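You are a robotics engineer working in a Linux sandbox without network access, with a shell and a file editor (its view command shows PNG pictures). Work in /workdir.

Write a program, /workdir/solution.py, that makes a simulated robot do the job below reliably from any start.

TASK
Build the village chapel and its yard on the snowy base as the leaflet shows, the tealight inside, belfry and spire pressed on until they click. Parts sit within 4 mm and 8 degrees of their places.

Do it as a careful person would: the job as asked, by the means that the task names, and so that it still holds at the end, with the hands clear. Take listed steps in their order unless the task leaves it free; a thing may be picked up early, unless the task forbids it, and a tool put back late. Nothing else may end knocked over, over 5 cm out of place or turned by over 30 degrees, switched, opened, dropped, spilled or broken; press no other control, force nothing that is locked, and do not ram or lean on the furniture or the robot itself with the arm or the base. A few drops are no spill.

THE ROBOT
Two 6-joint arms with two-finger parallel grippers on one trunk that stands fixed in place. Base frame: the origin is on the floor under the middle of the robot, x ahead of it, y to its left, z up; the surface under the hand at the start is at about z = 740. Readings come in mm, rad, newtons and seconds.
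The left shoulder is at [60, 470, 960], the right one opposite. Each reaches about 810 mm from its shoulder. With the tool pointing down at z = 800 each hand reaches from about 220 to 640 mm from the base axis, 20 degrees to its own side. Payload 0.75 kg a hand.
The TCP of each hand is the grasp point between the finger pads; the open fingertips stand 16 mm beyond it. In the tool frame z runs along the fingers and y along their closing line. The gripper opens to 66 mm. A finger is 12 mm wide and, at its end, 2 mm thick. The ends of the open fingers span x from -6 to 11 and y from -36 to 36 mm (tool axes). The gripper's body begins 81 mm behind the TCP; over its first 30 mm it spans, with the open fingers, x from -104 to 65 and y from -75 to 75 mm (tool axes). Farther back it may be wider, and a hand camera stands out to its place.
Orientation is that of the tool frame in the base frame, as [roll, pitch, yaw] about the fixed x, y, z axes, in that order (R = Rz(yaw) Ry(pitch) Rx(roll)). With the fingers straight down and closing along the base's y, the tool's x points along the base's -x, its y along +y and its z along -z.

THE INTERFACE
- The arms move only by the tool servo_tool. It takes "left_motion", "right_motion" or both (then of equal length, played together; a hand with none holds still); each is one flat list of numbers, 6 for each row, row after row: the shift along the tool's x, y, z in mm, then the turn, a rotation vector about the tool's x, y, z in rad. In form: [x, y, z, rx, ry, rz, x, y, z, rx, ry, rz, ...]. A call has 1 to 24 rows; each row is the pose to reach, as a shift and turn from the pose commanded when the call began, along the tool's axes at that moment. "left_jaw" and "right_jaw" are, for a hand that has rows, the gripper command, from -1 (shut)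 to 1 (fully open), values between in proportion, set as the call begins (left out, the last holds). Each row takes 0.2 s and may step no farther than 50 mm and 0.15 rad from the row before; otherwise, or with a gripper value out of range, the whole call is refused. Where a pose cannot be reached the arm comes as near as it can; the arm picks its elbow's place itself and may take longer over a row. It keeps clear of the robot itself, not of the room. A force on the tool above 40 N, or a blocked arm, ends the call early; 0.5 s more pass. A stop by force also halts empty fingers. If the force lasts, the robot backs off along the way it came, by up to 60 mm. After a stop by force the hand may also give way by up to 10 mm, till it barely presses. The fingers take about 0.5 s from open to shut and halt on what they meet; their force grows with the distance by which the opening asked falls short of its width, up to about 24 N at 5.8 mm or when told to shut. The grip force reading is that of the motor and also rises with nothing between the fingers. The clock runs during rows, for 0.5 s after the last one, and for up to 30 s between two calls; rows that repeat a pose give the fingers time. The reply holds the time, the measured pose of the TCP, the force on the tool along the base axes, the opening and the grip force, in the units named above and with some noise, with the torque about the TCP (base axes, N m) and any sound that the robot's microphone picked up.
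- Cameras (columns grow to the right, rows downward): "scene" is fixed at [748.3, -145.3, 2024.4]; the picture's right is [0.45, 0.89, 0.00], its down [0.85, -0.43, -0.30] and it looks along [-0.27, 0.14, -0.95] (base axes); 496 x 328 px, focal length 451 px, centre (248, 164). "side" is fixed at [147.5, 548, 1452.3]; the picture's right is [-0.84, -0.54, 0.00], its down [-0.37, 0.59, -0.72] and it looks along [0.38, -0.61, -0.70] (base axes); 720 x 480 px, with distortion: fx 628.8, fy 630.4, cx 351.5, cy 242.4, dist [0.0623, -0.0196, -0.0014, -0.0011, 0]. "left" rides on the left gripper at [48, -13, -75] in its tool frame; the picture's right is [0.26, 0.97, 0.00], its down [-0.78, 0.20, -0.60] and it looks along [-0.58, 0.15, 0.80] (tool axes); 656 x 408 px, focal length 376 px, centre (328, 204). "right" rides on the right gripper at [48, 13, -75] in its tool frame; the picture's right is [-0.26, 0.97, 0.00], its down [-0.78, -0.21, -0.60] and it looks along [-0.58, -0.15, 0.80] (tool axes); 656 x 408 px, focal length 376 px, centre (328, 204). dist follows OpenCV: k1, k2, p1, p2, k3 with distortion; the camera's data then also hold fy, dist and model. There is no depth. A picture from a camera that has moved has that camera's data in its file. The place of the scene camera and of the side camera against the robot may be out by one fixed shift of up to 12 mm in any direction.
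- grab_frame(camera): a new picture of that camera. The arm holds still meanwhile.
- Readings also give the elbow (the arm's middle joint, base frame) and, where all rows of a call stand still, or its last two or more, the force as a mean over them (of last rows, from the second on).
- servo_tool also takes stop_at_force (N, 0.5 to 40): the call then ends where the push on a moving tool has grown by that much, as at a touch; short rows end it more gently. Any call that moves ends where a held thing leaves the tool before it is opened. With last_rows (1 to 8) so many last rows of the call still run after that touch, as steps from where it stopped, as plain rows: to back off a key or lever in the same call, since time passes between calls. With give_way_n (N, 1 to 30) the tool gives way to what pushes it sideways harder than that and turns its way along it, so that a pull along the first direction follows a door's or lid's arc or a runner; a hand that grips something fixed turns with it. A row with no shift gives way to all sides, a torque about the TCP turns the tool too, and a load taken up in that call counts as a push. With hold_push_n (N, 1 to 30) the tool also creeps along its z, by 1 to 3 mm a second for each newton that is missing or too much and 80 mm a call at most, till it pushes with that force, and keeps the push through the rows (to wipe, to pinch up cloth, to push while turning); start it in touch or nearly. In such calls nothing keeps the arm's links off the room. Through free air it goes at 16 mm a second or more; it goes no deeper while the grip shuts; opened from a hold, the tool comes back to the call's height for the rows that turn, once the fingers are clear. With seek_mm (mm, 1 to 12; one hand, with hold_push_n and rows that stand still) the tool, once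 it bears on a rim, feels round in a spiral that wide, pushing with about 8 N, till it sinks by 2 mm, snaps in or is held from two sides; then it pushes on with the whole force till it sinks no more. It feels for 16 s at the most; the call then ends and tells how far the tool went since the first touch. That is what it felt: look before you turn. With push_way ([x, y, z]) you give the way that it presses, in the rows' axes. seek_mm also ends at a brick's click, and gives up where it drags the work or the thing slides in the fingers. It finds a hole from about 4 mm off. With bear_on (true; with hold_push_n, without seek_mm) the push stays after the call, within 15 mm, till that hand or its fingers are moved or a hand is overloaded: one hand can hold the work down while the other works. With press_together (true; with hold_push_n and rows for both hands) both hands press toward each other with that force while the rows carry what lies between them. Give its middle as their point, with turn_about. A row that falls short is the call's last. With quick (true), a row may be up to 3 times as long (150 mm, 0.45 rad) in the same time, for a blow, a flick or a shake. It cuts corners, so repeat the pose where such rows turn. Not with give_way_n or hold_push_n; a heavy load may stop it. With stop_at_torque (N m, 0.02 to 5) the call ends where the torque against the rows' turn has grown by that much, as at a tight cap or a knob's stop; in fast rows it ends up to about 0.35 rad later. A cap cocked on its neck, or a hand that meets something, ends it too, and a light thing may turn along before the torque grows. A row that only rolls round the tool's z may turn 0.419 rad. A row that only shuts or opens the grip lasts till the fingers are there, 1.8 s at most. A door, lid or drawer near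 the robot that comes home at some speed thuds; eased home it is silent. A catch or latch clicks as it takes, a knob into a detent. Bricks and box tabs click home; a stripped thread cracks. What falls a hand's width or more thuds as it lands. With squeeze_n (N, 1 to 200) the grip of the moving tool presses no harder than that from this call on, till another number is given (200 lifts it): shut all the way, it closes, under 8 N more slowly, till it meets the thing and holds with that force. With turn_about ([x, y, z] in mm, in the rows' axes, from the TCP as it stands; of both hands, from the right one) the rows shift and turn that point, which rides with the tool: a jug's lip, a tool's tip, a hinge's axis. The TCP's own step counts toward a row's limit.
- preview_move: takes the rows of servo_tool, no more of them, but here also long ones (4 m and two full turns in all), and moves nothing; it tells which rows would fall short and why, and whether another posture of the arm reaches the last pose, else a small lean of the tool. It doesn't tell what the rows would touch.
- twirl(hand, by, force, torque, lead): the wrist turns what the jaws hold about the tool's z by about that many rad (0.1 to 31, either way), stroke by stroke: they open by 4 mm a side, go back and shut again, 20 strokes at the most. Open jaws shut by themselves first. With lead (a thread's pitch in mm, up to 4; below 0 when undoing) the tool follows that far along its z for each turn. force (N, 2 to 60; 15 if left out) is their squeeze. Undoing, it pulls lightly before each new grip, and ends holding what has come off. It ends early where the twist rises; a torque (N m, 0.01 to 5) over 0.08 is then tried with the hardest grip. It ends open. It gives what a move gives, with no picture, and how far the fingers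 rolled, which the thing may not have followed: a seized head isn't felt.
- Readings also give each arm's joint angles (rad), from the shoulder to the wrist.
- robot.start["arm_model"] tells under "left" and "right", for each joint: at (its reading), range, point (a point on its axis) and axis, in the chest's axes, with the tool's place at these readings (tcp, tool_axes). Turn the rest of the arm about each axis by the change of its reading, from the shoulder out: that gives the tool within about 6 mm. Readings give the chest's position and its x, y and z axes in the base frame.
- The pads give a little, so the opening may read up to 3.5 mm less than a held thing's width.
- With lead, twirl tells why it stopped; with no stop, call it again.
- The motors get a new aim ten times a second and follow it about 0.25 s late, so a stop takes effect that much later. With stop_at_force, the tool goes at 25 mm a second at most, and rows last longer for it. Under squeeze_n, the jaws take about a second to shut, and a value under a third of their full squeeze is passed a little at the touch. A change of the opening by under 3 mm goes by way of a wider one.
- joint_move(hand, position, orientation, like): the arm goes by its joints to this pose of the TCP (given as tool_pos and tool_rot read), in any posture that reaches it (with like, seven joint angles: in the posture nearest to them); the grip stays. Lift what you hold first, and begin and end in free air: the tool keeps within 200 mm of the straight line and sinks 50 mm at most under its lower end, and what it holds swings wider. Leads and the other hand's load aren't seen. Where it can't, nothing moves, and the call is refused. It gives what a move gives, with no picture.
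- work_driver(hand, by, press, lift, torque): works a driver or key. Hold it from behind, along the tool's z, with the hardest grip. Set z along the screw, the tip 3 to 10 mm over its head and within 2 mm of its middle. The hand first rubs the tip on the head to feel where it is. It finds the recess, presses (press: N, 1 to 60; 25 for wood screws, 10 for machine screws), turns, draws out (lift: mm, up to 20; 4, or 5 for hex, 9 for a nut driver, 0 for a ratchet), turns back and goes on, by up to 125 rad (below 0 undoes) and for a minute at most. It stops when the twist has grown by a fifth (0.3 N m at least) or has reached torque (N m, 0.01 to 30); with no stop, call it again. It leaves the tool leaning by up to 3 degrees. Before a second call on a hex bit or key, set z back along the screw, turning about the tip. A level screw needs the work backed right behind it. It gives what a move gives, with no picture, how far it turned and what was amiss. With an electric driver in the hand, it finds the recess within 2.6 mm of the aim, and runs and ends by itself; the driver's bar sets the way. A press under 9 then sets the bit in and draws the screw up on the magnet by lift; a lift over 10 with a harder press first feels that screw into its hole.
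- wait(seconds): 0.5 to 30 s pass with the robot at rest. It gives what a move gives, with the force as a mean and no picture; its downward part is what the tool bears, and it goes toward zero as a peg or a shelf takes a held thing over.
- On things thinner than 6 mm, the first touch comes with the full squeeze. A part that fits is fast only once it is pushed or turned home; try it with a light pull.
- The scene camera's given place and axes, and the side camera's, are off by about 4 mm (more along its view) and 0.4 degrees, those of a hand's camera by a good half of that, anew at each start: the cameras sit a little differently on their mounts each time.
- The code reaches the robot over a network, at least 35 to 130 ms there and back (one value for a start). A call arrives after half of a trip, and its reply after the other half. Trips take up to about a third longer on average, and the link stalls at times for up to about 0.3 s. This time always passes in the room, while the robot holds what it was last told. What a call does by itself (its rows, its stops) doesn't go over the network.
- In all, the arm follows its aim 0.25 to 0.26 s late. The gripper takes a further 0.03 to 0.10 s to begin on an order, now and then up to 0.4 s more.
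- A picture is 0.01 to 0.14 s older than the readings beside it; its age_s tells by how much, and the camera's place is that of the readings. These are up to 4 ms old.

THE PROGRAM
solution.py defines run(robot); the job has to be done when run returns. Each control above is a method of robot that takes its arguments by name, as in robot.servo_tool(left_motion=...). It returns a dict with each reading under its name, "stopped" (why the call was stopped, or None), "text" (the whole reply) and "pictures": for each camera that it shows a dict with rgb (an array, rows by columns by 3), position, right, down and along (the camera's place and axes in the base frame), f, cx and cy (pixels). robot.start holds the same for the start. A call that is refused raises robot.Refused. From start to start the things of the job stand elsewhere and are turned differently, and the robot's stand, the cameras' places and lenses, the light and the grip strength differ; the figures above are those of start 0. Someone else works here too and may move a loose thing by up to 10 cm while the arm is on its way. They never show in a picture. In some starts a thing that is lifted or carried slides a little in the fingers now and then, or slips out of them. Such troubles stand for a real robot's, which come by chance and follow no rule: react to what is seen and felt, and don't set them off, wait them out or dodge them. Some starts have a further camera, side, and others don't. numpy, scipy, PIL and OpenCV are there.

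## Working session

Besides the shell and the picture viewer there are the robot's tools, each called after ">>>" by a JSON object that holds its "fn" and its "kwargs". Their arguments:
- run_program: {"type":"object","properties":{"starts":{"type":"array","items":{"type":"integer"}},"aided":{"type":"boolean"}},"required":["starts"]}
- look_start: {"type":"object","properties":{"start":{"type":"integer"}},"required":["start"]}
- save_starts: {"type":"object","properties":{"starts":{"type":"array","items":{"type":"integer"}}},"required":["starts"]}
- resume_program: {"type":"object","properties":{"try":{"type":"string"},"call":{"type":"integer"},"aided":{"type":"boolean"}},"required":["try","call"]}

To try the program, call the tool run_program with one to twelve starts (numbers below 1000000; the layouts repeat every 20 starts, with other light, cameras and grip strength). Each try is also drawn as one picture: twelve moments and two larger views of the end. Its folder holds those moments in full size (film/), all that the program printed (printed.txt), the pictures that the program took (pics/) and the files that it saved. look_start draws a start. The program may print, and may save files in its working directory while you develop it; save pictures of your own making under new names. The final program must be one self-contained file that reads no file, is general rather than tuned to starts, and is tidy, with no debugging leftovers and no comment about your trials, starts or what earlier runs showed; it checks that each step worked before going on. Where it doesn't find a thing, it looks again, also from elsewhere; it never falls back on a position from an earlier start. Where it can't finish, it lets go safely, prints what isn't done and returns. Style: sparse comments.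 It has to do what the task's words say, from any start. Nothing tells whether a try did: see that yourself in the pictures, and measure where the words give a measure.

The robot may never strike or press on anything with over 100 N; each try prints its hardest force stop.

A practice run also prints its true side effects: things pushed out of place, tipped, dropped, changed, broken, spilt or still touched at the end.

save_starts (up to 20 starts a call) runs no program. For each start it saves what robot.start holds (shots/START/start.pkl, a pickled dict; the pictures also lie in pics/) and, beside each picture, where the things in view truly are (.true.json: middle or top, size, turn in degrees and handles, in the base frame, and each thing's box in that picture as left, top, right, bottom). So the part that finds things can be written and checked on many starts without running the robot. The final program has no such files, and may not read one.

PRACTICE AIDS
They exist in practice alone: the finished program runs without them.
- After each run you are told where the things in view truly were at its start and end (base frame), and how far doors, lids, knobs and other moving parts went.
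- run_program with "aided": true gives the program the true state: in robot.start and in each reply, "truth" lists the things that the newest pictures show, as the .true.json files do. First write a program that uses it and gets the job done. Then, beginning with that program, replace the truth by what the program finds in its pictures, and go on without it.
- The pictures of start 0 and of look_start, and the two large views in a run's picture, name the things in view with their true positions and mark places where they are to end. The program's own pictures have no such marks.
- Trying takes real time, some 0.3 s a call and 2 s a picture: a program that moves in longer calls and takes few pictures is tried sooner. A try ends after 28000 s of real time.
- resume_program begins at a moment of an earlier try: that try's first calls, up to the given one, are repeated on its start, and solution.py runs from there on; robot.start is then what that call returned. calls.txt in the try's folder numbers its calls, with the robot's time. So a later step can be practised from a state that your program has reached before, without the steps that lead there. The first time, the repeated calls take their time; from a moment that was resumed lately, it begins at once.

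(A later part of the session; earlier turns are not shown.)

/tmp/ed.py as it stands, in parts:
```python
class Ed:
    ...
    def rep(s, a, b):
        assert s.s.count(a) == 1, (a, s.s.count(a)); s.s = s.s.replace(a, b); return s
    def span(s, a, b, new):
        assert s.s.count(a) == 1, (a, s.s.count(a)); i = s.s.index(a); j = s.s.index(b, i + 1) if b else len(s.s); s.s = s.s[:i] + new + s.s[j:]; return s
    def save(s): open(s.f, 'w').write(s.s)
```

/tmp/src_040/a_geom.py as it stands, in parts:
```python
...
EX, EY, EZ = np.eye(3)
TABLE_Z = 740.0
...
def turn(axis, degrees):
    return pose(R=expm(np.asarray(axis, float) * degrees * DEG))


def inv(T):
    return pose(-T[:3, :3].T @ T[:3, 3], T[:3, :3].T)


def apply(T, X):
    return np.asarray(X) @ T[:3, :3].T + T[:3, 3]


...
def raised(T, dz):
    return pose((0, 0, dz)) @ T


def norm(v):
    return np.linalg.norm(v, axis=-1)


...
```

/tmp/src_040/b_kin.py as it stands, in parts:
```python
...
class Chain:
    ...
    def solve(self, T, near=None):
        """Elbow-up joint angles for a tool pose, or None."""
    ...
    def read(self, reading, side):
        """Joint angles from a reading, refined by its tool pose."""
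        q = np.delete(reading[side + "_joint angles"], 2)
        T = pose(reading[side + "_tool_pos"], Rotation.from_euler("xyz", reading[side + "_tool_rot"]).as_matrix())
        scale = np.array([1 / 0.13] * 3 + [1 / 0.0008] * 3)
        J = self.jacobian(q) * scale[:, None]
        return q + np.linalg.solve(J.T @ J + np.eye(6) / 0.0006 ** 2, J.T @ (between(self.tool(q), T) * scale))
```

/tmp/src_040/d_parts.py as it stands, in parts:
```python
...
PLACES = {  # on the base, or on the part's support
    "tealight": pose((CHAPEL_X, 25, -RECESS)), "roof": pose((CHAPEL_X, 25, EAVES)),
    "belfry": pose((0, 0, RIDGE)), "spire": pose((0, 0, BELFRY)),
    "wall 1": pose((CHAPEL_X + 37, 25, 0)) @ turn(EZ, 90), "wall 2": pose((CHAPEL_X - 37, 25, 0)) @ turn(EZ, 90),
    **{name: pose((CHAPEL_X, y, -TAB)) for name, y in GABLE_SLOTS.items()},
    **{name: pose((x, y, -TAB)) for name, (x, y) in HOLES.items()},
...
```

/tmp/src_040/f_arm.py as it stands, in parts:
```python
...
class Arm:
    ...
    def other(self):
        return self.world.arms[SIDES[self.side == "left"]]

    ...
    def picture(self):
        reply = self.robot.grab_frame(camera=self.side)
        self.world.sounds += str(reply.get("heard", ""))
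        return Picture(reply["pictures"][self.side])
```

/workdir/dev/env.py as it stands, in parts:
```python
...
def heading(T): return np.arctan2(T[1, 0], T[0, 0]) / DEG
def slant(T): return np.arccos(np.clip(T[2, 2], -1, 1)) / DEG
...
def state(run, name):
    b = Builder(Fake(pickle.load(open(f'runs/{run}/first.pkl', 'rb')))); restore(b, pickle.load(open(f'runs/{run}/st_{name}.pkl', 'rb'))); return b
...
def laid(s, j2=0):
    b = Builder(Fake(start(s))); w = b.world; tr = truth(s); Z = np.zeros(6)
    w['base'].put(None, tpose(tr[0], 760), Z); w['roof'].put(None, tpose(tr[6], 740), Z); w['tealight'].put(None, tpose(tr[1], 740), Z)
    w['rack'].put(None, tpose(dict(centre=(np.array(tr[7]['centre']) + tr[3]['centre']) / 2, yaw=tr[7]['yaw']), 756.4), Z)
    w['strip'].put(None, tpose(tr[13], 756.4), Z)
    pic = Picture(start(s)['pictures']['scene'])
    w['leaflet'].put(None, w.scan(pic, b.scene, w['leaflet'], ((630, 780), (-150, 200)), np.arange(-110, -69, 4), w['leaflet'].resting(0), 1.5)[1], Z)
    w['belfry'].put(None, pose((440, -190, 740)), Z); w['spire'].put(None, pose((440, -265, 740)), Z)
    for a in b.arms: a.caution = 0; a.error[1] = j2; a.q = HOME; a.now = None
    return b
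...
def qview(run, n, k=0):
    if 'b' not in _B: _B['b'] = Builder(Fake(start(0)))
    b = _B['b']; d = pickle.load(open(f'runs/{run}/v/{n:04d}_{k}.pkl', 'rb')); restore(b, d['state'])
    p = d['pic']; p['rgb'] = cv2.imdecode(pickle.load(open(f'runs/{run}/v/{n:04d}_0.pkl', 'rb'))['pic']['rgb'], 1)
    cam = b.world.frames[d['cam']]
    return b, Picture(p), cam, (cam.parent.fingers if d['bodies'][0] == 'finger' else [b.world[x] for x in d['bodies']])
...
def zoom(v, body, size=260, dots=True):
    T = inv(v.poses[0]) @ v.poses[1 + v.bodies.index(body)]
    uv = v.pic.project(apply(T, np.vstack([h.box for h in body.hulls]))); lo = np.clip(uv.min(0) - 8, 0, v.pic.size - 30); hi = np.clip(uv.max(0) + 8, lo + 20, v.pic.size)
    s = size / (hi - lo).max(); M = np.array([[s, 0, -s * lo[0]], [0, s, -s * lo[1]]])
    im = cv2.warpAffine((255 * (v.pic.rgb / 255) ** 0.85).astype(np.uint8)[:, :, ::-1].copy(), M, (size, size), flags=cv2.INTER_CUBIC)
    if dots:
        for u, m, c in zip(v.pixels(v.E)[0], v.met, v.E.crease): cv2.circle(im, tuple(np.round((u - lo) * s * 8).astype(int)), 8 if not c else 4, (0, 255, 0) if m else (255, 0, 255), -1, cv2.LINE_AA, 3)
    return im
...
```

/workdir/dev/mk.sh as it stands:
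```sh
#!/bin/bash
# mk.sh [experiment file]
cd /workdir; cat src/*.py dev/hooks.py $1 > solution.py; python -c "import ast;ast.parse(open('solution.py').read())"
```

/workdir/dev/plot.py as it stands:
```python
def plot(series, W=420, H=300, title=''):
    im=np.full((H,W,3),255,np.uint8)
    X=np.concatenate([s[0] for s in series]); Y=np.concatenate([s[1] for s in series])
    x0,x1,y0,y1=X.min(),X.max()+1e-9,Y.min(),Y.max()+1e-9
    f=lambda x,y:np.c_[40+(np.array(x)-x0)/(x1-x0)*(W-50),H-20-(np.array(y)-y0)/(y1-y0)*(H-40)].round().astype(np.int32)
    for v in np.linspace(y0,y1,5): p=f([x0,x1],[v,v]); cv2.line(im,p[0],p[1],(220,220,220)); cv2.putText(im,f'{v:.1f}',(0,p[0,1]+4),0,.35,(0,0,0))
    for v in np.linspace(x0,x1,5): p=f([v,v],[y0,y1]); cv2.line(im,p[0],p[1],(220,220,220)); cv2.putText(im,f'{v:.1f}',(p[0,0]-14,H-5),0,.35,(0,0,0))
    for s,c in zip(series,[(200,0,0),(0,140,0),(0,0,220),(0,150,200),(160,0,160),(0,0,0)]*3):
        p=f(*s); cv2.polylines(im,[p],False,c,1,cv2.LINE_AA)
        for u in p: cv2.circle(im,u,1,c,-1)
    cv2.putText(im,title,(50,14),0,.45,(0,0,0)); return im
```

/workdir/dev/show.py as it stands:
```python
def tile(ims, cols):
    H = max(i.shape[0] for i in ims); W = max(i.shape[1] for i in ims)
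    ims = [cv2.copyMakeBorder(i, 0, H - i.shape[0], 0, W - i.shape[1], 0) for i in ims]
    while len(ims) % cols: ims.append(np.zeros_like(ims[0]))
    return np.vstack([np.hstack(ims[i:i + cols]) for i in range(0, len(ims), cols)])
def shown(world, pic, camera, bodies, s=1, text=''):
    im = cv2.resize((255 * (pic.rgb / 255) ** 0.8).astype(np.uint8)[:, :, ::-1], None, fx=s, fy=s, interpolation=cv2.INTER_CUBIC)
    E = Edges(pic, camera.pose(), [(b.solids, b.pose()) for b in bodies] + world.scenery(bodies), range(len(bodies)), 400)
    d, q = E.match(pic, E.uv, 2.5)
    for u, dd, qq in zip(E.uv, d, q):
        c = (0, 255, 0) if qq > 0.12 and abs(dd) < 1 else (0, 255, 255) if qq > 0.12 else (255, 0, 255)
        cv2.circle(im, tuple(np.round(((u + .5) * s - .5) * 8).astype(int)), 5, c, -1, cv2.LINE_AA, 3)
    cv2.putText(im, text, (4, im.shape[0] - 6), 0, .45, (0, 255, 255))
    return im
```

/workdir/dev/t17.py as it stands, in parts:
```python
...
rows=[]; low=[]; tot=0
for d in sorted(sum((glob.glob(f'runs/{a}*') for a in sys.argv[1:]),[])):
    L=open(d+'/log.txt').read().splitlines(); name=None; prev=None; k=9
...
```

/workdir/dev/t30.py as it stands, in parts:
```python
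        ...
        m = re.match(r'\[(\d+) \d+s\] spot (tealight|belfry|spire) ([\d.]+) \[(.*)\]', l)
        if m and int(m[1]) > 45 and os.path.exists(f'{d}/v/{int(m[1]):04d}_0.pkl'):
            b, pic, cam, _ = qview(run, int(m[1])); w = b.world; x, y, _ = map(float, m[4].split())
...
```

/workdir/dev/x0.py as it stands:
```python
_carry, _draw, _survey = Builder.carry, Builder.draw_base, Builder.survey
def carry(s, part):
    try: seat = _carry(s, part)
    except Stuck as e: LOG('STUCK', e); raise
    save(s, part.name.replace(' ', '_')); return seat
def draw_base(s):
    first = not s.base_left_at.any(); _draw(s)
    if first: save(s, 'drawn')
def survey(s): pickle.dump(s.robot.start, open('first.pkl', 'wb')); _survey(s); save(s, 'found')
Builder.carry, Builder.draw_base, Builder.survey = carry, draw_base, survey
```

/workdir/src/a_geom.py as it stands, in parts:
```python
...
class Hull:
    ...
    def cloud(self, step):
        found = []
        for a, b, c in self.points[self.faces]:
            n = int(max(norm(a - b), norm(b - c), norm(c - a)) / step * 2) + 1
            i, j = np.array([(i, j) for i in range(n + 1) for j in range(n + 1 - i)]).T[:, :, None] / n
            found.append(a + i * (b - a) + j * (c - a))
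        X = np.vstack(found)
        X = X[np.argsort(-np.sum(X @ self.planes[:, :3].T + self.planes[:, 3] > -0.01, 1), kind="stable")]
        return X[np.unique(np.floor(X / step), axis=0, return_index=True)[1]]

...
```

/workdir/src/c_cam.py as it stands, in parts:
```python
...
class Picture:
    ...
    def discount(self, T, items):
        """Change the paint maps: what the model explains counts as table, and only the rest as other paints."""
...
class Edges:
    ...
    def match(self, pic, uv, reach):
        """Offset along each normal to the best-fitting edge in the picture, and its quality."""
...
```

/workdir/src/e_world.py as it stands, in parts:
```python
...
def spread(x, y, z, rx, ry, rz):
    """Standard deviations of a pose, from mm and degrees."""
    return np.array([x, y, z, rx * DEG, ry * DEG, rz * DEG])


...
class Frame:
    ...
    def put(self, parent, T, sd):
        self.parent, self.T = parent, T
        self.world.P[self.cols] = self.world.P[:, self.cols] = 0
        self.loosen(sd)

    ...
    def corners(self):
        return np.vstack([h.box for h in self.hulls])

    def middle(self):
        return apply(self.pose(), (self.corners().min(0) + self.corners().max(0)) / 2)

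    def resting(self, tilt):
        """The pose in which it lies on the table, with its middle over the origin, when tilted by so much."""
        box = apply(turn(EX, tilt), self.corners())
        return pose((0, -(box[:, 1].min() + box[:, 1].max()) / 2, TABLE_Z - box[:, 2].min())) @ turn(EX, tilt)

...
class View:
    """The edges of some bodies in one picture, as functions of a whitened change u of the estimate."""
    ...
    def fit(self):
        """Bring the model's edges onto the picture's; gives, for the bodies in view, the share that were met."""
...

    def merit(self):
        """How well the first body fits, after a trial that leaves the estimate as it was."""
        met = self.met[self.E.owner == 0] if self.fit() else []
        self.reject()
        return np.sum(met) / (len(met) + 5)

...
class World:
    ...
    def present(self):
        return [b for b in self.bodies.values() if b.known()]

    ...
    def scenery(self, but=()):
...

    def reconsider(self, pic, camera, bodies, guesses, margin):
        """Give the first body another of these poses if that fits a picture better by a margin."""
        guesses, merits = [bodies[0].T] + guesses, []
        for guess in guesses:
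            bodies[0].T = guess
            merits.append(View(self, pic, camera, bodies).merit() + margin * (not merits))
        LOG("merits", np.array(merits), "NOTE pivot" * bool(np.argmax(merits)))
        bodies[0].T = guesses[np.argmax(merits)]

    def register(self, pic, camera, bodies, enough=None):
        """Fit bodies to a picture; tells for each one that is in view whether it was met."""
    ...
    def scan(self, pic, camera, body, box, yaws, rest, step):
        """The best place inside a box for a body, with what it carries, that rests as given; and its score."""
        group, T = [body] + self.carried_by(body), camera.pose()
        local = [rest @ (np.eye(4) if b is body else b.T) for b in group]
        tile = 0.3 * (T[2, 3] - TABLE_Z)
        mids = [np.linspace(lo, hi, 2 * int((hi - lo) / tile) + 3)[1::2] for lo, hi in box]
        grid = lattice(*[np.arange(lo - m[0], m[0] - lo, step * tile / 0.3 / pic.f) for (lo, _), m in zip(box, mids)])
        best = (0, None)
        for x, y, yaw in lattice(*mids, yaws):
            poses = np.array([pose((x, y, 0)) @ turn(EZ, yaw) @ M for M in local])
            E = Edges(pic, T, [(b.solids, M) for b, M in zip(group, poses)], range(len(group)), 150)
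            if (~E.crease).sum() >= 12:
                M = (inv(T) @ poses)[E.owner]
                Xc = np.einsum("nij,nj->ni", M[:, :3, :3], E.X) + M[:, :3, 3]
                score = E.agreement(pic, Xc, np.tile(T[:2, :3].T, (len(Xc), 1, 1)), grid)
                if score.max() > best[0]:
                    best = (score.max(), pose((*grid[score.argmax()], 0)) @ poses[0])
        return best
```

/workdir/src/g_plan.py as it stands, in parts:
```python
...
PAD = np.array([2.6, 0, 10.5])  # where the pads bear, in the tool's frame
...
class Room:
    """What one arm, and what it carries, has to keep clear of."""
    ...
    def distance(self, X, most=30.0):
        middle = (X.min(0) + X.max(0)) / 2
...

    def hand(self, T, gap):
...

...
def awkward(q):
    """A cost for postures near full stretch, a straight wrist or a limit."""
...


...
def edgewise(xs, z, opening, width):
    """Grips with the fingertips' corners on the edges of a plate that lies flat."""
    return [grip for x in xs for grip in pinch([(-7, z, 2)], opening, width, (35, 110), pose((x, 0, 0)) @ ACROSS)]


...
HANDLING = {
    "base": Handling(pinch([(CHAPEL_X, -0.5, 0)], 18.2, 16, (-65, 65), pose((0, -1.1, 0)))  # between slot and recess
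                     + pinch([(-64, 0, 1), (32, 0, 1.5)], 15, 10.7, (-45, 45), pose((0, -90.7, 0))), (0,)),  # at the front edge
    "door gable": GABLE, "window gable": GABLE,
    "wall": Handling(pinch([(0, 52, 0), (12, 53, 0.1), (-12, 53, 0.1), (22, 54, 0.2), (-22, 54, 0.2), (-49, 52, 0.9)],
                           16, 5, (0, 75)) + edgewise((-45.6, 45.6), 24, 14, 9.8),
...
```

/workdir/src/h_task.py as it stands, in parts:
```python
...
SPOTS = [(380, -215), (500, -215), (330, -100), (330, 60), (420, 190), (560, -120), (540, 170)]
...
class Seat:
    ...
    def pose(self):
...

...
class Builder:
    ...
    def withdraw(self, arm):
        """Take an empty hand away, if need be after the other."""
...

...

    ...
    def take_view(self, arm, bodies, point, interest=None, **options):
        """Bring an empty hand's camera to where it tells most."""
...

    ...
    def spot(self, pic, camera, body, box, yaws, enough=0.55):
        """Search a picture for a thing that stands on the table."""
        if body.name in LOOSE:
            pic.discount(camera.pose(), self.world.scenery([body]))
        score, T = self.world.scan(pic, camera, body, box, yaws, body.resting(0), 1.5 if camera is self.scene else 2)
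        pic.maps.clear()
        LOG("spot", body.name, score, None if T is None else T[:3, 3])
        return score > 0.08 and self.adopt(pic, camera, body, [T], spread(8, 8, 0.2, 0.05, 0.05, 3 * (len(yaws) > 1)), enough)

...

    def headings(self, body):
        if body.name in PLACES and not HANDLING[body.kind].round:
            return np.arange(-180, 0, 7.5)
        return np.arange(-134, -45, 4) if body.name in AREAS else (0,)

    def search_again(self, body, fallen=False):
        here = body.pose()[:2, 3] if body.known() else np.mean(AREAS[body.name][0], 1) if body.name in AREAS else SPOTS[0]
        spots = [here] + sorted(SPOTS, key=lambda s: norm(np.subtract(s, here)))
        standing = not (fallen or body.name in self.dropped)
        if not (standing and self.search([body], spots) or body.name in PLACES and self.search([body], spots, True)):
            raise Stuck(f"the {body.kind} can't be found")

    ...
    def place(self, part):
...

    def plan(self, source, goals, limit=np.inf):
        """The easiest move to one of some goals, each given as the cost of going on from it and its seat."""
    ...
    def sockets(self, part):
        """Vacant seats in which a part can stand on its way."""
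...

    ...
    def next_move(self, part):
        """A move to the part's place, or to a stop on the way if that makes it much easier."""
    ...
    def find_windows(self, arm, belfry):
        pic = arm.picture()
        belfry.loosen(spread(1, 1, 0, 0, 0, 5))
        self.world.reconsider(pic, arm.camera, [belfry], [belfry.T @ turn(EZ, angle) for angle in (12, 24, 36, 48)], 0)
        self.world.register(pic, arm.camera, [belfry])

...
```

View /workdir/view/m.png

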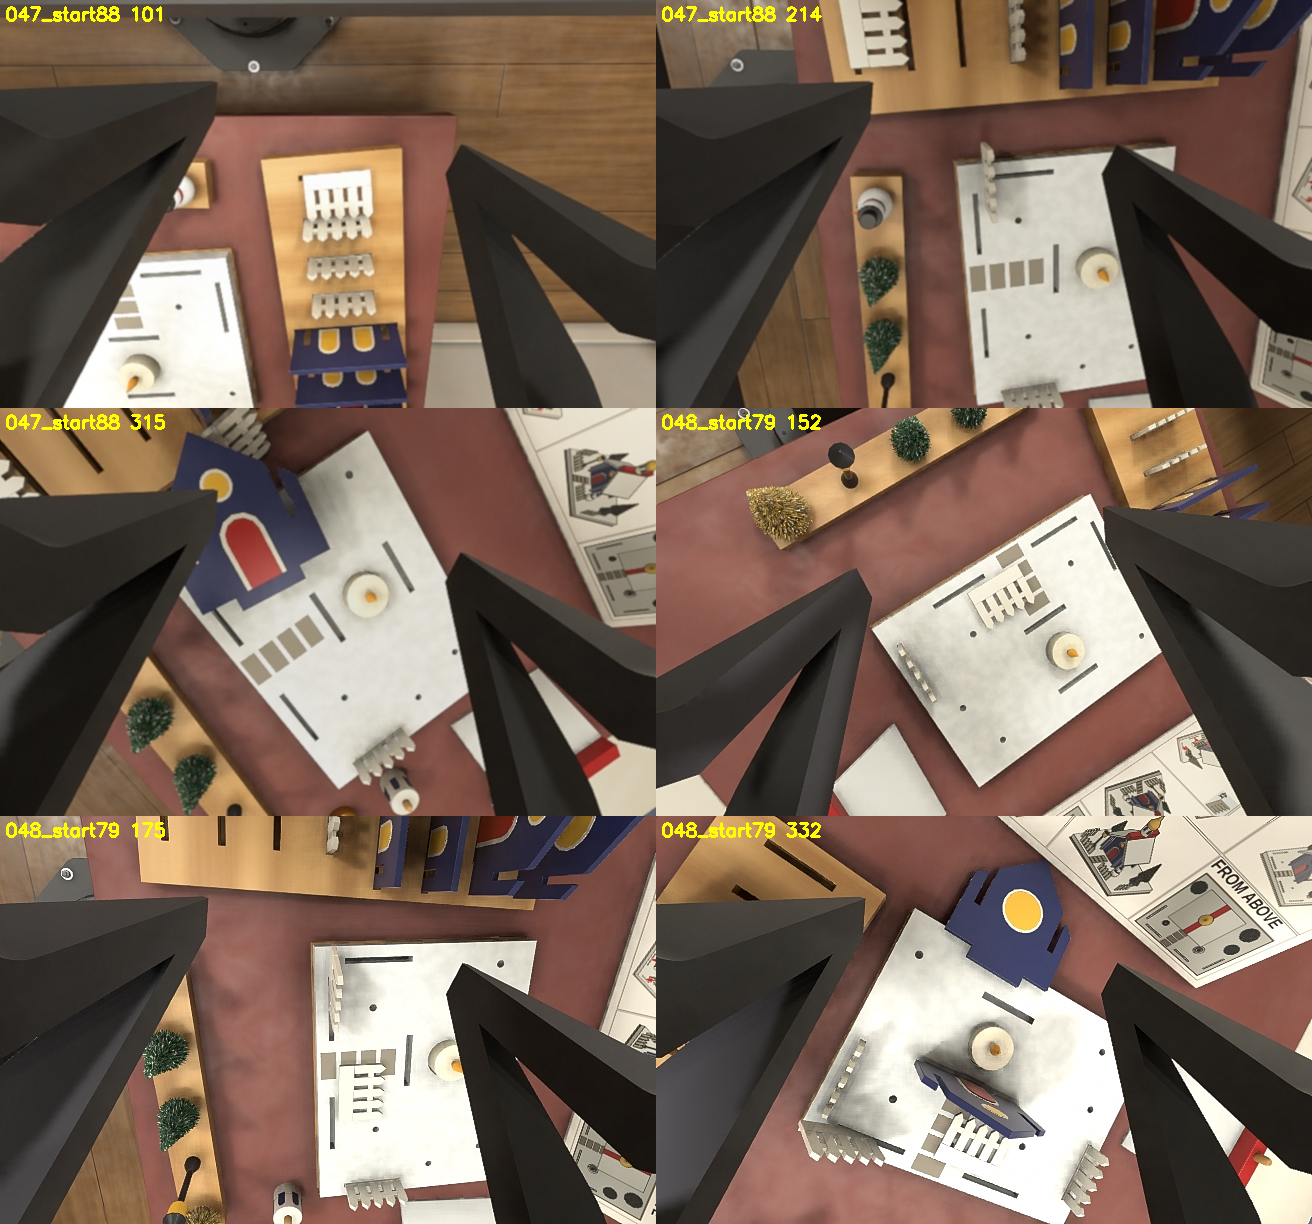

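```bash
cd /workdir && ls runs/048_start79/v | grep -E "^015[2-6]" | tr '\n' ' '; grep -E "^\[15[2-4] " runs/048_start79/log.txt | cut -c1-170; cat > dev/t42.py <<'E'
exec(open('dev/env.py').read())
b, pic, cam, bodies = qview('048_start79', 154); b.world.register(pic, cam, bodies)
p = b.world['fence 2']; how = HANDLING['fence']
print(p.pose(), apply(p.pose(), p.corners())[:, 2].min(), apply(p.pose(), p.corners())[:, 2].max(), b.base.pose()[2, 3])
for arm in b.arms:
    room = Room(arm, [p], alone=True)
    for g in how.grips:
        if g.cost < 2: continue
        for a in (0, 180):
            T = p.pose() @ turn(EZ, a) @ g.T
            if T[2, 2] > -0.1: continue
            q = arm.solve(T)
            if awkward(q) < 9: print(arm.side, a, round(180 - slant(g.T)), 'awk %.2f' % awkward(q), 'hand %.2f' % room.hand(T, g.opening))
E
python dev/t42.py
```

```text
0152_0.jpg 0152_0.pkl 0152_1.jpg 0152_1.pkl 0152_2.jpg 0152_2.pkl 0152_3.jpg 0152_3.pkl 0152_4.jpg 0152_4.pkl 0152_5.jpg 0152_5.pkl 0154_0.jpg 0154_0.pkl [152 369s] spot fallen fence 2 [(0.11, array([409.,  31., 752.])), (0.15, array([ 503., -135.,  750.])), (0.12, array([474., -19., 751.])), (0.09, array([436.,  21., 751.
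[152 369s]   view 152_0 right fence 2:39/42 |u| 0.6 moved [ 3.7   1.25 -0.04 -1.52  1.46 -0.06]
[152 369s]   view 152_1 right fence 2:98/150 |u| 1.0 moved [-0.41  0.05  0.7   4.85 -0.36  1.26]
[152 369s]   view 152_2 right fence 2:5/25 |u| 2.6 moved [ 0.66 23.54  1.13 -2.7   0.12 -1.84]
[152 369s]   view 152_3 right fence 2:33/62 |u| 1.5 moved [ 1.36 10.93 -5.38 -1.51 -2.48 -1.07]
[152 370s]   view 152_4 right fence 2:31/90 |u| 1.2 moved [-10.32  -3.68  -1.02  -0.25   0.6    1.31]
[152 370s] merits [0.83 0.6  0.23 0.41 0.33] 
[152 370s]   view 152_5 right fence 2:39/42 |u| 0.6 moved [ 3.7   1.25 -0.04 -1.52  1.46 -0.06]
[153 390s]   move left True at [391.   50.9 828.3] miss [0.6  0.06 3.61] dq [-2. -6. -1.  2.  4. -3.] F [-2.2  3.9  0.7] gap 65.9
[154 391s]   view 154_0 left fence 2:20/23 |u| 0.6 moved [ 3.4   0.11  0.42  0.02 -0.06  0.36]
[154 393s] STUCK there is no way to hold the fence
[[ -0.02  -0.03   1.   409.63]
 [  1.    -0.01   0.02  37.45]
 [  0.     1.     0.03 753.35]
 [  0.     0.     0.     1.  ]] 751.2202312533427 756.5494712196104 760.003942636514
left 180 80 awk 0.50 hand -4.04
left 180 80 awk 0.10 hand -4.39
left 180 85 awk 0.00 hand -3.79
left 180 85 awk 0.00 hand -3.94
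left 180 90 awk 0.00 hand -3.74
left 180 90 awk 0.00 hand -3.68
left 180 95 awk 0.00 hand -4.21
left 180 95 awk 0.00 hand -3.94
left 180 100 awk 0.00 hand -4.64
left 180 100 awk 0.00 hand -4.16
left 180 105 awk 0.00 hand -5.03
left 180 105 awk 0.00 hand -4.35
left 180 110 awk 0.00 hand -5.37
left 180 110 awk 0.00 hand -4.49
right 180 110 awk 0.27 hand -5.37
right 180 110 awk 0.11 hand -4.49
```

```bash
cd /workdir && python - <<'E'
exec(open('dev/ed.py').read())
e = Ed('src/e_world.py')
e.rep('''    def merit(self):
        """How well the first body fits, after a trial that leaves the estimate as it was."""''', '''    def merit(self, few):
        """How well the first body fits, in a trial that changes nothing; so few edge points count half."""''')
e.rep('(len(met) + 5)', '(len(met) + few)')
e.rep('guesses, margin):', 'guesses, margin=0, few=5):')
e.rep('.merit() + margin', '.merit(few) + margin')
e.rep('"""The best place inside a box for a body, with what it carries, that rests as given; and its score."""', '"""Scores and poses, best first, inside a box for a body that rests as given, with what it carries."""')
e.rep('''        best = (0, None)
''', '''        found = []
''')
e.rep('''                if score.max() > best[0]:
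                    best = (score.max(), pose((*grid[score.argmax()], 0)) @ poses[0])
        return best
''', '''                found.append((score.max(), pose((*grid[score.argmax()], 0)) @ poses[0]))
        return sorted(found, key=lambda hit: -hit[0])
''')
e.save()
e = Ed('src/h_task.py')
e.span('        score, T = self.world.scan(pic, camera, body,', '    def headings(', '''        found = self.world.scan(pic, camera, body, box, yaws, body.resting(0), 1.5 if camera is self.scene else 2)
        pic.maps.clear()
        LOG("spot", body.name, [(score, T[:3, 3]) for score, T in found[:1]])
        poses = [T for score, T in found[:1] if score > 0.08]
        return poses and self.adopt(pic, camera, body, poses, spread(8, 8, 0.2, 0.05, 0.05, 3 * (len(yaws) > 1)), enough)

    def spot_fallen(self, pic, camera, part, box):
        """Search a picture for a part that may lie any way and on anything."""
        how, room, poses = HANDLING[part.kind], Room(self.left, [part], alone=True), []
        cloud = np.vstack([h.cloud(6) for h in part.hulls])
        pic.discount(camera.pose(), self.world.scenery([part]))
        for tilt in how.rests:
            yaws = np.arange(0, 360, 7.5) if tilt else self.headings(part)
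            for score, T in self.world.scan(pic, camera, part, box, yaws, raised(part.resting(tilt), 10), 2)[:5]:
                ray = (camera.pose() - T)[:3, 3]
                nearer = (pose(up * ray / ray[2]) @ T for up in range(-10, 40, 3) if score > 0.06)
                poses += itertools.islice((T for T in nearer if room.distance(apply(T, cloud)) > -1.5), 1)
        pic.maps.clear()
        LOG("spot fallen", part.name, len(poses))
        return poses and self.adopt(pic, camera, part, poses, spread(7, 7, 7, 5, 5, 4 * (not how.round)), 0.5)

    def adopt(self, pic, camera, body, poses, sd, enough):
        """Move a body to the best of some poses, if the picture bears that out."""
        kept = body.parent, body.T
        body.put(None, poses[0], sd)
        if poses[1:]:
            self.world.reconsider(pic, camera, [body], poses[1:], few=35)
        if self.world.register(pic, camera, [body], enough).get(body):
            return True
        body.put(*kept, spread(3, 3, 0.2, 0.05, 0.05, 1))
        return False

    def search(self, bodies, spots, fallen=False):
        """Look down on some spots of the table till the things are found; on one that comes again, from aside."""
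        for i, (x, y) in enumerate(spots):
            again = spots[:i].count((x, y))
            arm = self.left if (y > 0) != (again > 1) else self.right
            self.withdraw(arm.other())
            if self.take_view(arm, [], np.array([x, y, TABLE_Z]), distances=(330, 380), heights=(50, 60) if again else (75, 85)):
                pic, box = arm.picture(), ((x - 130, x + 130), (y - 120, y + 120))
                bodies = [b for b in bodies if not (self.spot_fallen(pic, arm.camera, b, box) if fallen
                                                    else self.spot(pic, arm.camera, b, box, self.headings(b)))]
            if not bodies:
                return True
        return False

''')
e.rep('''        spots = [here] + sorted(SPOTS, key=lambda s: norm(np.subtract(s, here)))
        standing = not (fallen or body.name in self.dropped)
        if not (standing and self.search([body], spots) or body.name in PLACES and self.search([body], spots, True)):
''', '''        spots = [tuple(here)] + sorted(SPOTS, key=lambda s: norm(np.subtract(s, here)))
        if not (fallen or body.name in self.dropped) and self.search([body], spots):
            return
        if not (body.name in PLACES and self.search([body], 2 * spots[:1] + spots, True)):
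''')
e.rep("for angle in (12, 24, 36, 48)], 0)", "for angle in (12, 24, 36, 48)])")
e.save()
Ed('dev/env.py').rep("w['leaflet'].resting(0), 1.5)[1]", "w['leaflet'].resting(0), 1.5)[0][1]").save()
E
cat > dev/t43.py <<'E'
exec(open('dev/env.py').read())
LOG = lambda *a: None
cases = []
for d in sorted(sum((glob.glob(f'runs/{a}*') for a in sys.argv[2:]), [])):
    last = None
    for l in open(d + '/log.txt'):
        m = re.match(r'\[(\d+) \d+s\] (LOST|spot fallen) ([a-z ]+\d?) ', l)
        if m and m[2] == 'LOST': last = m[3]
        elif m and last == m[3] and os.path.exists(f'{d}/v/{int(m[1]):04d}_0.pkl'): cases.append((d[5:], int(m[1]), m[3].strip())); last = None
k = int(sys.argv[1]); ims = []
for run, n, name in cases[k::2]:
    b, pic, cam, bodies = qview(run, n); p = b.world[name]; T = cam.pose(); t = time.time()
    ray = (T @ turn(EX, 5))[:3, 2]; x, y = (T[:3, 3] + ray * (TABLE_Z - T[2, 3]) / ray[2])[:2]
    ok = b.spot_fallen(pic, cam, p, ((x - 130, x + 130), (y - 120, y + 120)))
    print(run, n, name, ok, p.middle().round(), 'slant %.0f' % slant(p.pose()), 'yaw %.0f' % heading(p.pose()), 't %.0f' % (time.time() - t), flush=True)
    if ok:
        v = View(b.world, pic, cam, [p]); sh = v.fit(); im = zoom(v, p, 220); cv2.putText(im, f'{run[9:]}:{n} {sh.get(p, 0):.2f}', (3, 13), 0, .45, (0, 255, 255)); ims.append(im)
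cv2.imwrite(f'view/m{k}.png', tile(ims, 6))
E
export OMP_NUM_THREADS=1 OPENBLAS_NUM_THREADS=1; (timeout 560 python dev/t43.py 0 046 047 048 031 > /tmp/a0.txt 2>&1 & timeout 560 python dev/t43.py 1 046 047 048 031 > /tmp/a1.txt 2>&1; wait); cat /tmp/a0.txt /tmp/a1.txt | sort
```

```text
031_start63 357 tree 1 True [504. 154. 771.] slant 107 yaw 0 t 20
031_start63 546 tree 2 True [511. -92. 774.] slant 109 yaw 58 t 20
031_start63 640 tall tree True [485. -59. 773.] slant 104 yaw 124 t 25
031_start63 777 lantern True [374. -48. 745.] slant 90 yaw 0 t 10
031_start63 830 snowman True [442.  48. 773.] slant 100 yaw -172 t 24
046_start82 527 fence 1 True [ 405. -262.  743.] slant 91 yaw -48 t 44
047_start88 101 fence 1 True [316. 199. 759.] slant 92 yaw 95 t 43
047_start88 214 fence 3 True [311. 199. 764.] slant 61 yaw 95 t 42
047_start88 253 fence 4 False [469. 156. 752.] slant 90 yaw -165 t 41
047_start88 315 door gable True [436. 104. 791.] slant 89 yaw 177 t 55
048_start79 152 fence 2 True [ 475. -133.  783.] slant 5 yaw -179 t 35
048_start79 175 fence 3 False [431. -15. 752.] slant 90 yaw 90 t 40
048_start79 225 fence 4 True [440. 174. 777.] slant 1 yaw -67 t 40
048_start79 278 door gable True [495.  32. 817.] slant 0 yaw -89 t 49
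048_start79 332 window gable True [642.  41. 753.] slant 102 yaw 90 t 48
048_start79 98 fence 1 True [368.  88. 763.] slant 1 yaw -85 t 42
```

```bash
cd /workdir && python - <<'E'
exec(open('dev/ed.py').read())
e = Ed('src/h_task.py')
e.span('    def spot_fallen(', '    def adopt(', '''    def spot_fallen(self, pic, camera, part, box):
        """Search a picture for a part that may lie any way and on anything."""
        world, how, poses = self.world, HANDLING[part.kind], []
        world.register(pic, camera, [self.base, world["rack"], world["strip"]])
        pic.discount(camera.pose(), world.scenery([part]))
        room, cloud = Room(self.left, [part], alone=True), np.vstack([h.cloud(6) for h in part.hulls])
        twins = [b.middle() for b in world.present() if b.kind == part.kind and b is not part]
        for tilt in how.rests:
            yaws = np.arange(0, 360, 7.5) if tilt else self.headings(part)
            for score, T in world.scan(pic, camera, part, box, yaws, raised(part.resting(tilt), 10), 2)[:6]:
                middle = apply(T @ inv(part.pose()), part.middle())
                ray = (camera.pose()[:3, 3] - middle) / (camera.pose()[2, 3] - middle[2])
                if score > 0.06 and all(norm(np.cross(twin - middle, ray)) > 12 for twin in twins):
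                    nearer = (pose(up * ray) @ T for up in range(-10, 40, 3))
                    poses += itertools.islice((M for M in nearer if room.distance(apply(M, cloud)) > -1.5), 1)
        pic.maps.clear()
        LOG("spot fallen", part.name, len(poses))
        return poses and self.adopt(pic, camera, part, poses, spread(7, 7, 7, 5, 5, 4 * (not how.round)), 0.5)

''')
e.save()
E
grep -n "def register" -A4 src/e_world.py | head; export OMP_NUM_THREADS=1 OPENBLAS_NUM_THREADS=1; (timeout 560 python dev/t43.py 0 047 048 > /tmp/a0.txt 2>&1 & timeout 560 python dev/t43.py 1 047 048 > /tmp/a1.txt 2>&1; wait); cat /tmp/a0.txt /tmp/a1.txt | sort
```

```text
260:    def register(self, pic, camera, bodies, enough=None):
261-        """Fit bodies to a picture; tells for each one that is in view whether it was met."""
262-        seen, bodies = {}, list(dict.fromkeys(bodies))
263-        least = {b: enough if enough and b is bodies[0] else needed(b) for b in bodies}
264-        while bodies:
047_start88 101 fence 1 True [316. 199. 759.] slant 92 yaw 95 t 37
047_start88 214 fence 3 False [279. 189. 752.] slant 90 yaw -173 t 35
047_start88 253 fence 4 True [451. 136. 761.] slant 18 yaw -168 t 30
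047_start88 315 door gable True [436. 103. 795.] slant 83 yaw 177 t 41
048_start79 152 fence 2 True [ 469. -133.  782.] slant 5 yaw -179 t 26
048_start79 175 fence 3 False [431. -15. 752.] slant 90 yaw 90 t 31
048_start79 225 fence 4 True [439. 174. 777.] slant 1 yaw -66 t 30
048_start79 278 door gable True [496.  32. 817.] slant 0 yaw -89 t 48
048_start79 332 window gable True [642.  40. 753.] slant 101 yaw 90 t 46
048_start79 98 fence 1 True [369.  87. 761.] slant 0 yaw -85 t 31
```

```bash
cd /workdir && python - <<'E'
exec(open('dev/ed.py').read())
e = Ed('src/h_task.py')
e.rep('''        twins = [b.middle() for b in world.present() if b.kind == part.kind and b is not part]
''', '')
e.span('                middle = apply(T @ inv(part.pose()), part.middle())', '        pic.maps.clear()\n        LOG("spot fallen"', '''                ray = (camera.pose() - T)[:3, 3]
                nearer = (pose(up * ray / ray[2]) @ T for up in range(-10, 40, 3) if score > 0.06)
                poses += itertools.islice((M for M in nearer if room.distance(apply(M, cloud)) > -1.5), 1)
''')
e.rep('''        if self.world.register(pic, camera, [body], enough).get(body):
''', '''        if self.world.register(pic, camera, [body], enough).get(body) and not body.doubles():
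''')
e.save()
e = Ed('src/e_world.py')
e.rep('''    def resting(self, tilt):''', '''    def doubles(self):
        """Whether it is believed to stand just where another of its kind does."""
        return any(norm(b.middle() - self.middle()) < 22 and b.pose()[:3, 2] @ self.pose()[:3, 2] > 0.85
                   for b in self.world.present() if b.kind == self.kind and b is not self)

    def resting(self, tilt):''')
e.rep("if self.fit() else []", "if self.fit() and not self.bodies[0].doubles() else []")
e.save()
E
cat >> dev/t43.py <<'E'
E
sed -i 's/^for run, n, name in cases\[k::2\]:/cases = [c for c in cases if not os.environ.get("ONLY") or str(c[1]) in os.environ["ONLY"].split()]\nfor run, n, name in cases[k::2]:/; s/^cv2.imwrite/if ims: cv2.imwrite/' dev/t43.py
export OMP_NUM_THREADS=1 OPENBLAS_NUM_THREADS=1 ONLY="101 152 175 253"; (timeout 560 python dev/t43.py 0 047 048 > /tmp/a0.txt 2>&1 & timeout 560 python dev/t43.py 1 047 048 > /tmp/a1.txt 2>&1; wait); cat /tmp/a0.txt /tmp/a1.txt | sort
```

```text
047_start88 101 fence 1 True [316. 200. 758.] slant 91 yaw 95 t 36
047_start88 253 fence 4 True [451. 136. 761.] slant 18 yaw -168 t 34
048_start79 152 fence 2 True [411. -67. 781.] slant 6 yaw -89 t 34
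048_start79 175 fence 3 False [431. -15. 752.] slant 90 yaw 90 t 39
```

```bash
cd /workdir && (cat dev/xd.py; echo "PATTERN='0[34][69]_*/st_tealight.pkl'; NAMES=['fence 1','fence 2','fence 3','fence 4','door gable','window gable','wall 1','wall 2']; SEED=1") > dev/xe.py; sh dev/mk.sh dev/xe.py
```

```text
(no output)
```

>>> {"fn": "resume_program", "kwargs": {"try": "046_start88", "call": 71}}

```text
start 88: the program ran to its end; ended at 969 s after 380 calls; force stops 0; side effects: none; picture: runs/049_start88/film.png
truly, at the start (base frame, mm): snowy base middle [474.0, -25.0, 750.0], turned -86.0 degrees; battery tealight middle [384.0, -282.0, 761.0], turned -99.0 degrees; door gable middle [528.0, 209.0, 804.0], turned -85.0 degrees; window gable middle [567.0, 212.0, 804.0], turned -85.0 degrees; chapel wall middle [450.0, 203.0, 778.0], turned -85.0 degrees; chapel wall middle [489.0, 206.0, 778.0], turned -85.0 degrees; snowy roof middle [573.0, -248.0, 784.0], turned -90.0 degrees; picket fence middle [295.0, 190.0, 766.0], turned -85.0 degrees; picket fence middle [334.0, 193.0, 766.0], turned -85.0 degrees; picket fence middle [373.0, 196.0, 766.0], turned -85.0 degrees; picket fence middle [412.0, 199.0, 766.0], turned -85.0 degrees; snowman middle [304.0, 63.0, 776.0], turned -91.0 degrees; brush tree middle [303.0, 3.0, 781.0], turned -91.0 degrees; brush tree middle [302.0, -57.0, 781.0], turned -91.0 degrees; street lantern middle [301.0, -117.0, 790.0], turned -91.0 degrees; tall brush tree middle [300.0, -177.0, 796.0], turned -91.0 degrees
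truly, at the end (base frame, mm): snowy base middle [475.0, -26.0, 750.0], turned -86.0 degrees; battery tealight middle [498.0, -5.0, 770.0], turned 63.0 degrees; door gable middle [567.0, 6.0, 764.0], turned -91.0 degrees; window gable middle [567.0, 211.0, 804.0], turned -85.0 degrees; chapel wall middle [451.0, 200.0, 778.0], turned -85.0 degrees; chapel wall middle [489.0, 204.0, 778.0], turned -84.0 degrees; snowy roof middle [573.0, -248.0, 784.0], turned -90.0 degrees; picket fence middle [441.0, -141.0, 769.0], turned -176.0 degrees; picket fence middle [395.0, -71.0, 769.0], turned -86.0 degrees; picket fence middle [388.0, 40.0, 769.0], turned 94.0 degrees; picket fence middle [425.0, 84.0, 769.0], turned 4.0 degrees; snowman middle [303.0, 63.0, 776.0], turned -92.0 degrees; brush tree middle [302.0, 3.0, 781.0], turned -5.0 degrees; brush tree middle [302.0, -57.0, 781.0], turned -91.0 degrees; street lantern middle [301.0, -117.0, 790.0], turned -91.0 degrees; tall brush tree middle [300.0, -177.0, 796.0], turned -91.0 degrees
resumed (np.float64(0.00015911308454927828), '/workdir/runs/046_start88/st_tealight.pkl')
fence 1 ok
fence 2 ok
fence 3 ok
fence 4 ok
door gable there is no way to hold the door gable
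```

>>> {"fn": "resume_program", "kwargs": {"try": "039_start81", "call": 73}}

```text
start 81: the program ran to its end; ended at 1592 s after 453 calls; force stops 0; side effects: ch front on the floor; picture: runs/050_start81/film.png
truly, at the start (base frame, mm): snowy base middle [502.0, -30.0, 750.0], turned -84.0 degrees; battery tealight middle [329.0, -262.0, 761.0], turned -78.0 degrees; door gable middle [531.0, 198.0, 804.0], turned -86.0 degrees; window gable middle [570.0, 200.0, 804.0], turned -86.0 degrees; chapel wall middle [453.0, 193.0, 778.0], turned -86.0 degrees; chapel wall middle [492.0, 195.0, 778.0], turned -86.0 degrees; snowy roof middle [592.0, -250.0, 784.0], turned -90.0 degrees; picket fence middle [297.0, 183.0, 766.0], turned -86.0 degrees; picket fence middle [336.0, 186.0, 766.0], turned -86.0 degrees; picket fence middle [375.0, 188.0, 766.0], turned -86.0 degrees; picket fence middle [414.0, 190.0, 766.0], turned -86.0 degrees; snowman middle [330.0, 68.0, 776.0], turned -90.0 degrees; brush tree middle [331.0, 8.0, 781.0], turned -90.0 degrees; brush tree middle [331.0, -52.0, 781.0], turned -90.0 degrees; street lantern middle [331.0, -112.0, 790.0], turned -90.0 degrees; tall brush tree middle [332.0, -172.0, 796.0], turned -90.0 degrees
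truly, at the end (base frame, mm): snowy base middle [486.0, -13.0, 750.0], turned -83.0 degrees; battery tealight middle [509.0, 11.0, 770.0], turned -161.0 degrees; door gable middle [543.0, 421.0, 4.0], turned -46.0 degrees; window gable middle [576.0, 200.0, 804.0], turned -87.0 degrees; chapel wall middle [453.0, 193.0, 778.0], turned -87.0 degrees; chapel wall middle [492.0, 195.0, 778.0], turned -87.0 degrees; snowy roof middle [592.0, -250.0, 784.0], turned -90.0 degrees; picket fence middle [458.0, -130.0, 769.0], turned 7.0 degrees; picket fence middle [410.0, -62.0, 769.0], turned -83.0 degrees; picket fence middle [396.0, 49.0, 769.0], turned 97.0 degrees; picket fence middle [431.0, 94.0, 769.0], turned -173.0 degrees; snowman middle [330.0, 68.0, 776.0], turned -90.0 degrees; brush tree middle [329.0, 8.0, 782.0], turned -90.0 degrees; brush tree middle [331.0, -52.0, 781.0], turned -90.0 degrees; street lantern middle [331.0, -112.0, 790.0], turned -90.0 degrees; tall brush tree middle [332.0, -172.0, 796.0], turned -90.0 degrees
resumed (np.float64(0.0006523407383147823), '/workdir/runs/039_start81/st_tealight.pkl')
fence 1 ok
fence 2 ok
fence 3 ok
fence 4 ok
door gable the door gable can't be found
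```

```bash
cd /workdir && for r in runs/049_* runs/050_*; do echo == $r; grep -E "NOTE drop|spot fallen|STOPPED|STUCK|BACK|PLAN|PLACED" $r/log.txt | cut -c1-130 | awk '!(/PLAN/ && $4==p4 && $5==p5 && pp) {print} {pp=/PLAN/; p4=$4; p5=$5}' | head -60; done
```

```text
== runs/049_start88
[71 1s] PLAN fence 1 right 1.66 base [113. -42. -10.] [ 0.   0.  29.5] 4 40
[86 13s] NOTE drop fence 1 0.19 [336.3  132.38 858.39]
[93 48s] spot fallen fence 1 30
[95 66s] PLAN fence 1 left 6.43 None [360.  259.2 742. ] [ 0.  7. 25.] 56 85
[142 124s] PLACED fence 1 [True, True] [-0.24 -0.34  0.08 -0.14 -0.64 -0.02]
[143 129s] PLAN fence 1 left 5.01 base [113. -42. -10.] [ 0.  7. 25.] 56 55
[175 171s] PLACED fence 1 [True, True] [ 0.45  0.05 -0.24 -0.16  0.03  0.1 ]
[177 173s] PLAN fence 2 left 0.69 base [ 40. -82. -10.] [ 0.   0.  29.5] 4 15
[191 187s] NOTE drop fence 2 0 [335.97 195.9  782.46]
[197 193s] PLAN fence 2 left 0.74 base [ 40. -82. -10.] [ 0.   0.  29.5] 4 15
[228 228s] PLACED fence 2 [True, True] [-0.02  0.07 -0.77  0.1   0.11  0.14]
[229 231s] PLAN fence 3 left 0.54 base [-72. -82. -10.] [ 0.   0.  29.5] 4 0
[243 253s] NOTE drop fence 3 0.75 [392.17  66.62 810.04]
[249 292s] spot fallen fence 3 29
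[251 309s] PLAN fence 3 left 4.55 base [-72. -82. -10.] [ 0.  7. 25.] 56 40
[261 358s] spot fallen fence 3 30
[267 416s] spot fallen fence 3 30
[273 470s] spot fallen fence 3 30
[275 486s] PLAN fence 3 left 4.2 base [-72. -82. -10.] [ 0.  7. 25.] 56 35
[316 534s] PLACED fence 3 [False, False] [0. 0. 0. 0. 0. 0.]
[324 549s] PLAN fence 4 left 0.75735354 base [-113.  -42.  -10.] [ 0.   0.  29.5] 4 0
[338 568s] NOTE drop fence 4 0.18 [417.92 169.18 850.36]
[344 613s] spot fallen fence 4 30
[346 633s] PLAN fence 4 left 4.52 rack [  0.  -97.5 -10.3] [ 0.  7. 25.] 56 40
[359 650s]   STOPPED stopped in row 11 (left hand): the held thing left the tool; the commanded pose is now the measured one
[364 695s] spot fallen fence 4 30
[366 711s] PLAN fence 4 left 4.83 rack [   0.  -136.5  -10.3] [ 0.  7. 25.] 56 55
[397 750s] PLACED fence 4 [True, True] [-0.31 -1.27  0.55  0.38  0.    0.21]
[398 752s] PLAN fence 4 left 0.53 base [-113.  -42.  -10.] [ 0.   0.  29.5] 4 0
[428 790s] PLACED fence 4 [True, True] [-0.18 -0.2  -0.03  0.26  0.21  0.04]
[429 795s] PLAN door gable left 0.61 base [-20. -12. -10.] [ 0.  0. 97.] 5 15
[441 812s] NOTE drop door gable 0.83 [480.68  25.95 812.72]
[447 866s] spot fallen door gable 30
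[449 888s] STUCK there is no way to hold the door gable
== runs/050_start81
[73 78s] PLAN fence 1 right 1.58 base [113. -42. -10.] [24. -0. 29.] 4 25
[87 96s] NOTE drop fence 1 0.53 [406.61 -19.85 832.8 ]
[93 141s] spot fallen fence 1 22
[98 204s] spot fallen fence 1 28
[104 263s] spot fallen fence 1 29
[106 286s] PLAN fence 1 right 8.47 None [ 361.99 -249.6   742.  ] [ 0.  7. 25.] 56 105
[149 345s] PLACED fence 1 [True, True] [ 0.33 -0.29  0.13 -0.52 -0.02  0.09]
[150 348s] PLAN fence 1 right 4.28 base [113. -42. -10.] [ 0.  7. 25.] 56 45
[182 392s] PLACED fence 1 [True, True] [-0.45 -0.03 -0.27  0.01 -0.12 -0.06]
[183 394s] PLAN fence 2 left 0.69 base [ 40. -82. -10.] [ 0.   0.  29.5] 4 15
[196 408s] NOTE drop fence 2 0 [331.38 182.   783.05]
[202 415s] PLAN fence 2 left 0.69 base [ 40. -82. -10.] [ 0.   0.  29.5] 4 15
[267 496s] PLACED fence 2 [True, True] [-0.08  0.15 -0.14  0.01 -0.01  0.  ]
[268 498s] PLAN fence 3 left 0.54 base [-72. -82. -10.] [ 0.   0.  29.5] 4 0
[282 513s] NOTE drop fence 3 0.49 [386.95 103.98 809.8 ]
[288 556s] spot fallen fence 3 30
[292 610s] spot fallen fence 3 30
[294 624s] PLAN fence 3 left 4.39 rack [  0.  -97.5 -10.3] [ 0.  7. 25.] 56 35
[305 678s] spot fallen fence 3 30
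[309 694s] PLAN fence 3 left 4.44 rack [  0.  -97.5 -10.3] [ 0.  7. 25.] 56 35
[339 721s] PLACED fence 3 [True, False] [ 0.1   0.23  0.27 -0.03  0.02  0.09]
[340 722s] PLAN fence 3 left 0.53 base [-72. -82. -10.] [ 0.   0.  29.5] 4 0
[387 765s] PLACED fence 3 [False, False] [0. 0. 0. 0. 0. 0.]
[396 780s] PLAN fence 4 left 0.7573525 base [-113.  -42.  -10.] [ 0.   0.  29.5] 4 0
[414 803s] NOTE drop fence 4 0 [409.66 187.6  782.28]
[420 808s] PLAN fence 4 left 0.9946989 base [-113.  -42.  -10.] [ 0.  -0.  29.5] 4 0
[450 839s] PLACED fence 4 [True, False] [ 0.2   0.36 -0.56 -0.28 -0.28 -0.11]
[451 841s] PLAN door gable left 0.61 base [-20. -12. -10.] [ 0.  0. 97.] 5 20
[463 854s] NOTE drop door gable 0.28 [504.86 120.88 848.15]
[469 907s] spot fallen door gable 4
[471 965s] spot fallen door gable 14
[474 1032s] spot fallen door gable 11
[477 1096s] spot fallen door gable 7
[479 1156s] spot fallen door gable 1
[481 1206s] spot fallen door gable 5
[485 1269s] spot fallen door gable 0
[487 1336s] spot fallen door gable 2
[490 1393s] spot fallen door gable 0
[493 1445s] spot fallen door gable 3
[495 1494s] spot fallen door gable 6
[501 1557s] spot fallen door gable 4
[503 1624s] spot fallen door gable 6
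[509 1687s] spot fallen door gable 1
[511 1752s] spot fallen door gable 2
[515 1821s] spot fallen door gable 28
[518 1880s] spot fallen door gable 8
[520 1934s] spot fallen door gable 2
[522 1981s] spot fallen door gable 5
[524 1993s] STUCK the door gable can't be found
```

```bash
cd /workdir && sed -i 's/opening, width, (35, 110), pose/opening, width, (35, 140), pose/' src/g_plan.py && cat > dev/t41.py <<'E'
exec(open('dev/env.py').read())
import time
b = state('049_start88', 'end'); p = b.world['door gable']; how = HANDLING[p.kind]
print(p.pose(), apply(p.pose(), p.corners())[:, 2].min(), b.base.pose()[2, 3])
for arm in b.arms:
    room = Room(arm, [p], alone=True)
    for g in how.grips:
        if g.cost < 2.3 or g.width < 9: continue
        for a in (0, 180):
            T = p.pose() @ turn(EZ, a) @ g.T
            if T[2, 2] > -0.1: continue
            q = arm.solve(T)
            if awkward(q) < 9: print(arm.side, a, round(180 - slant(g.T)), apply(g.T, PAD), 'awk %.2f' % awkward(q), 'hand %.2f' % room.hand(T, g.opening))
try: b.next_move(p)
except Stuck as e: print(e)
for xy in ((400, -250), (380, 260)):
    for yaw in range(0, 360, 60):
        p.put(None, pose((*xy, 0)) @ turn(EZ, yaw) @ p.resting(90), np.zeros(6))
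        m = b.plan(p.pose(), [(0, b.place(p))]); m2 = b.plan(p.pose(), [(0, s) for s in b.sockets(p)])
        print(xy, yaw, m.cost, m2.cost)
E
timeout 500 python dev/t41.py | cut -c1-150
```

```text
[[  0.02   0.22   0.98 512.79]
 [  1.     0.03  -0.03  12.27]
 [ -0.04   0.97  -0.22 775.  ]
 [  0.     0.     0.     1.  ]] 747.278890606537 759.9353777928769
left 180 125 [-45.6  -7.   59. ] awk 0.84 hand 2.43
left 180 130 [-45.6  -7.   59. ] awk 0.03 hand 0.91
left 180 130 [-45.6  -7.   59. ] awk 0.00 hand 2.90
left 180 135 [-45.6  -7.   59. ] awk 0.00 hand 1.36
left 180 135 [-45.6  -7.   59. ] awk 0.00 hand 3.39
left 180 140 [-45.6  -7.   59. ] awk 0.00 hand 1.74
left 180 140 [-45.6  -7.   59. ] awk 0.00 hand 0.14
right 180 135 [45.6 -7.  59. ] awk 1.08 hand 4.66
right 180 140 [45.6 -7.  59. ] awk 0.30 hand 3.20
right 180 140 [45.6 -7.  59. ] awk 0.17 hand 4.65
PLAN door gable right 10.71476878401475 None [ 400.  -337.6  742.5] [-45.6   7.   59. ] 9.7 135
(400, -250) 0 3.7414077196300823 inf
(400, -250) 60 3.7094167176172945 inf
(400, -250) 120 8.324474792879425 inf
(400, -250) 180 4.782667174024064 inf
(400, -250) 240 3.744765510688879 inf
(400, -250) 300 inf inf
(380, 260) 0 inf inf
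(380, 260) 60 4.8638948021545065 inf
(380, 260) 120 3.7204676270484924 4.651985046459882
(380, 260) 180 4.433751249073616 5.3652686684850055
(380, 260) 240 inf inf
(380, 260) 300 3.9134593847328922 4.61865440893075
```

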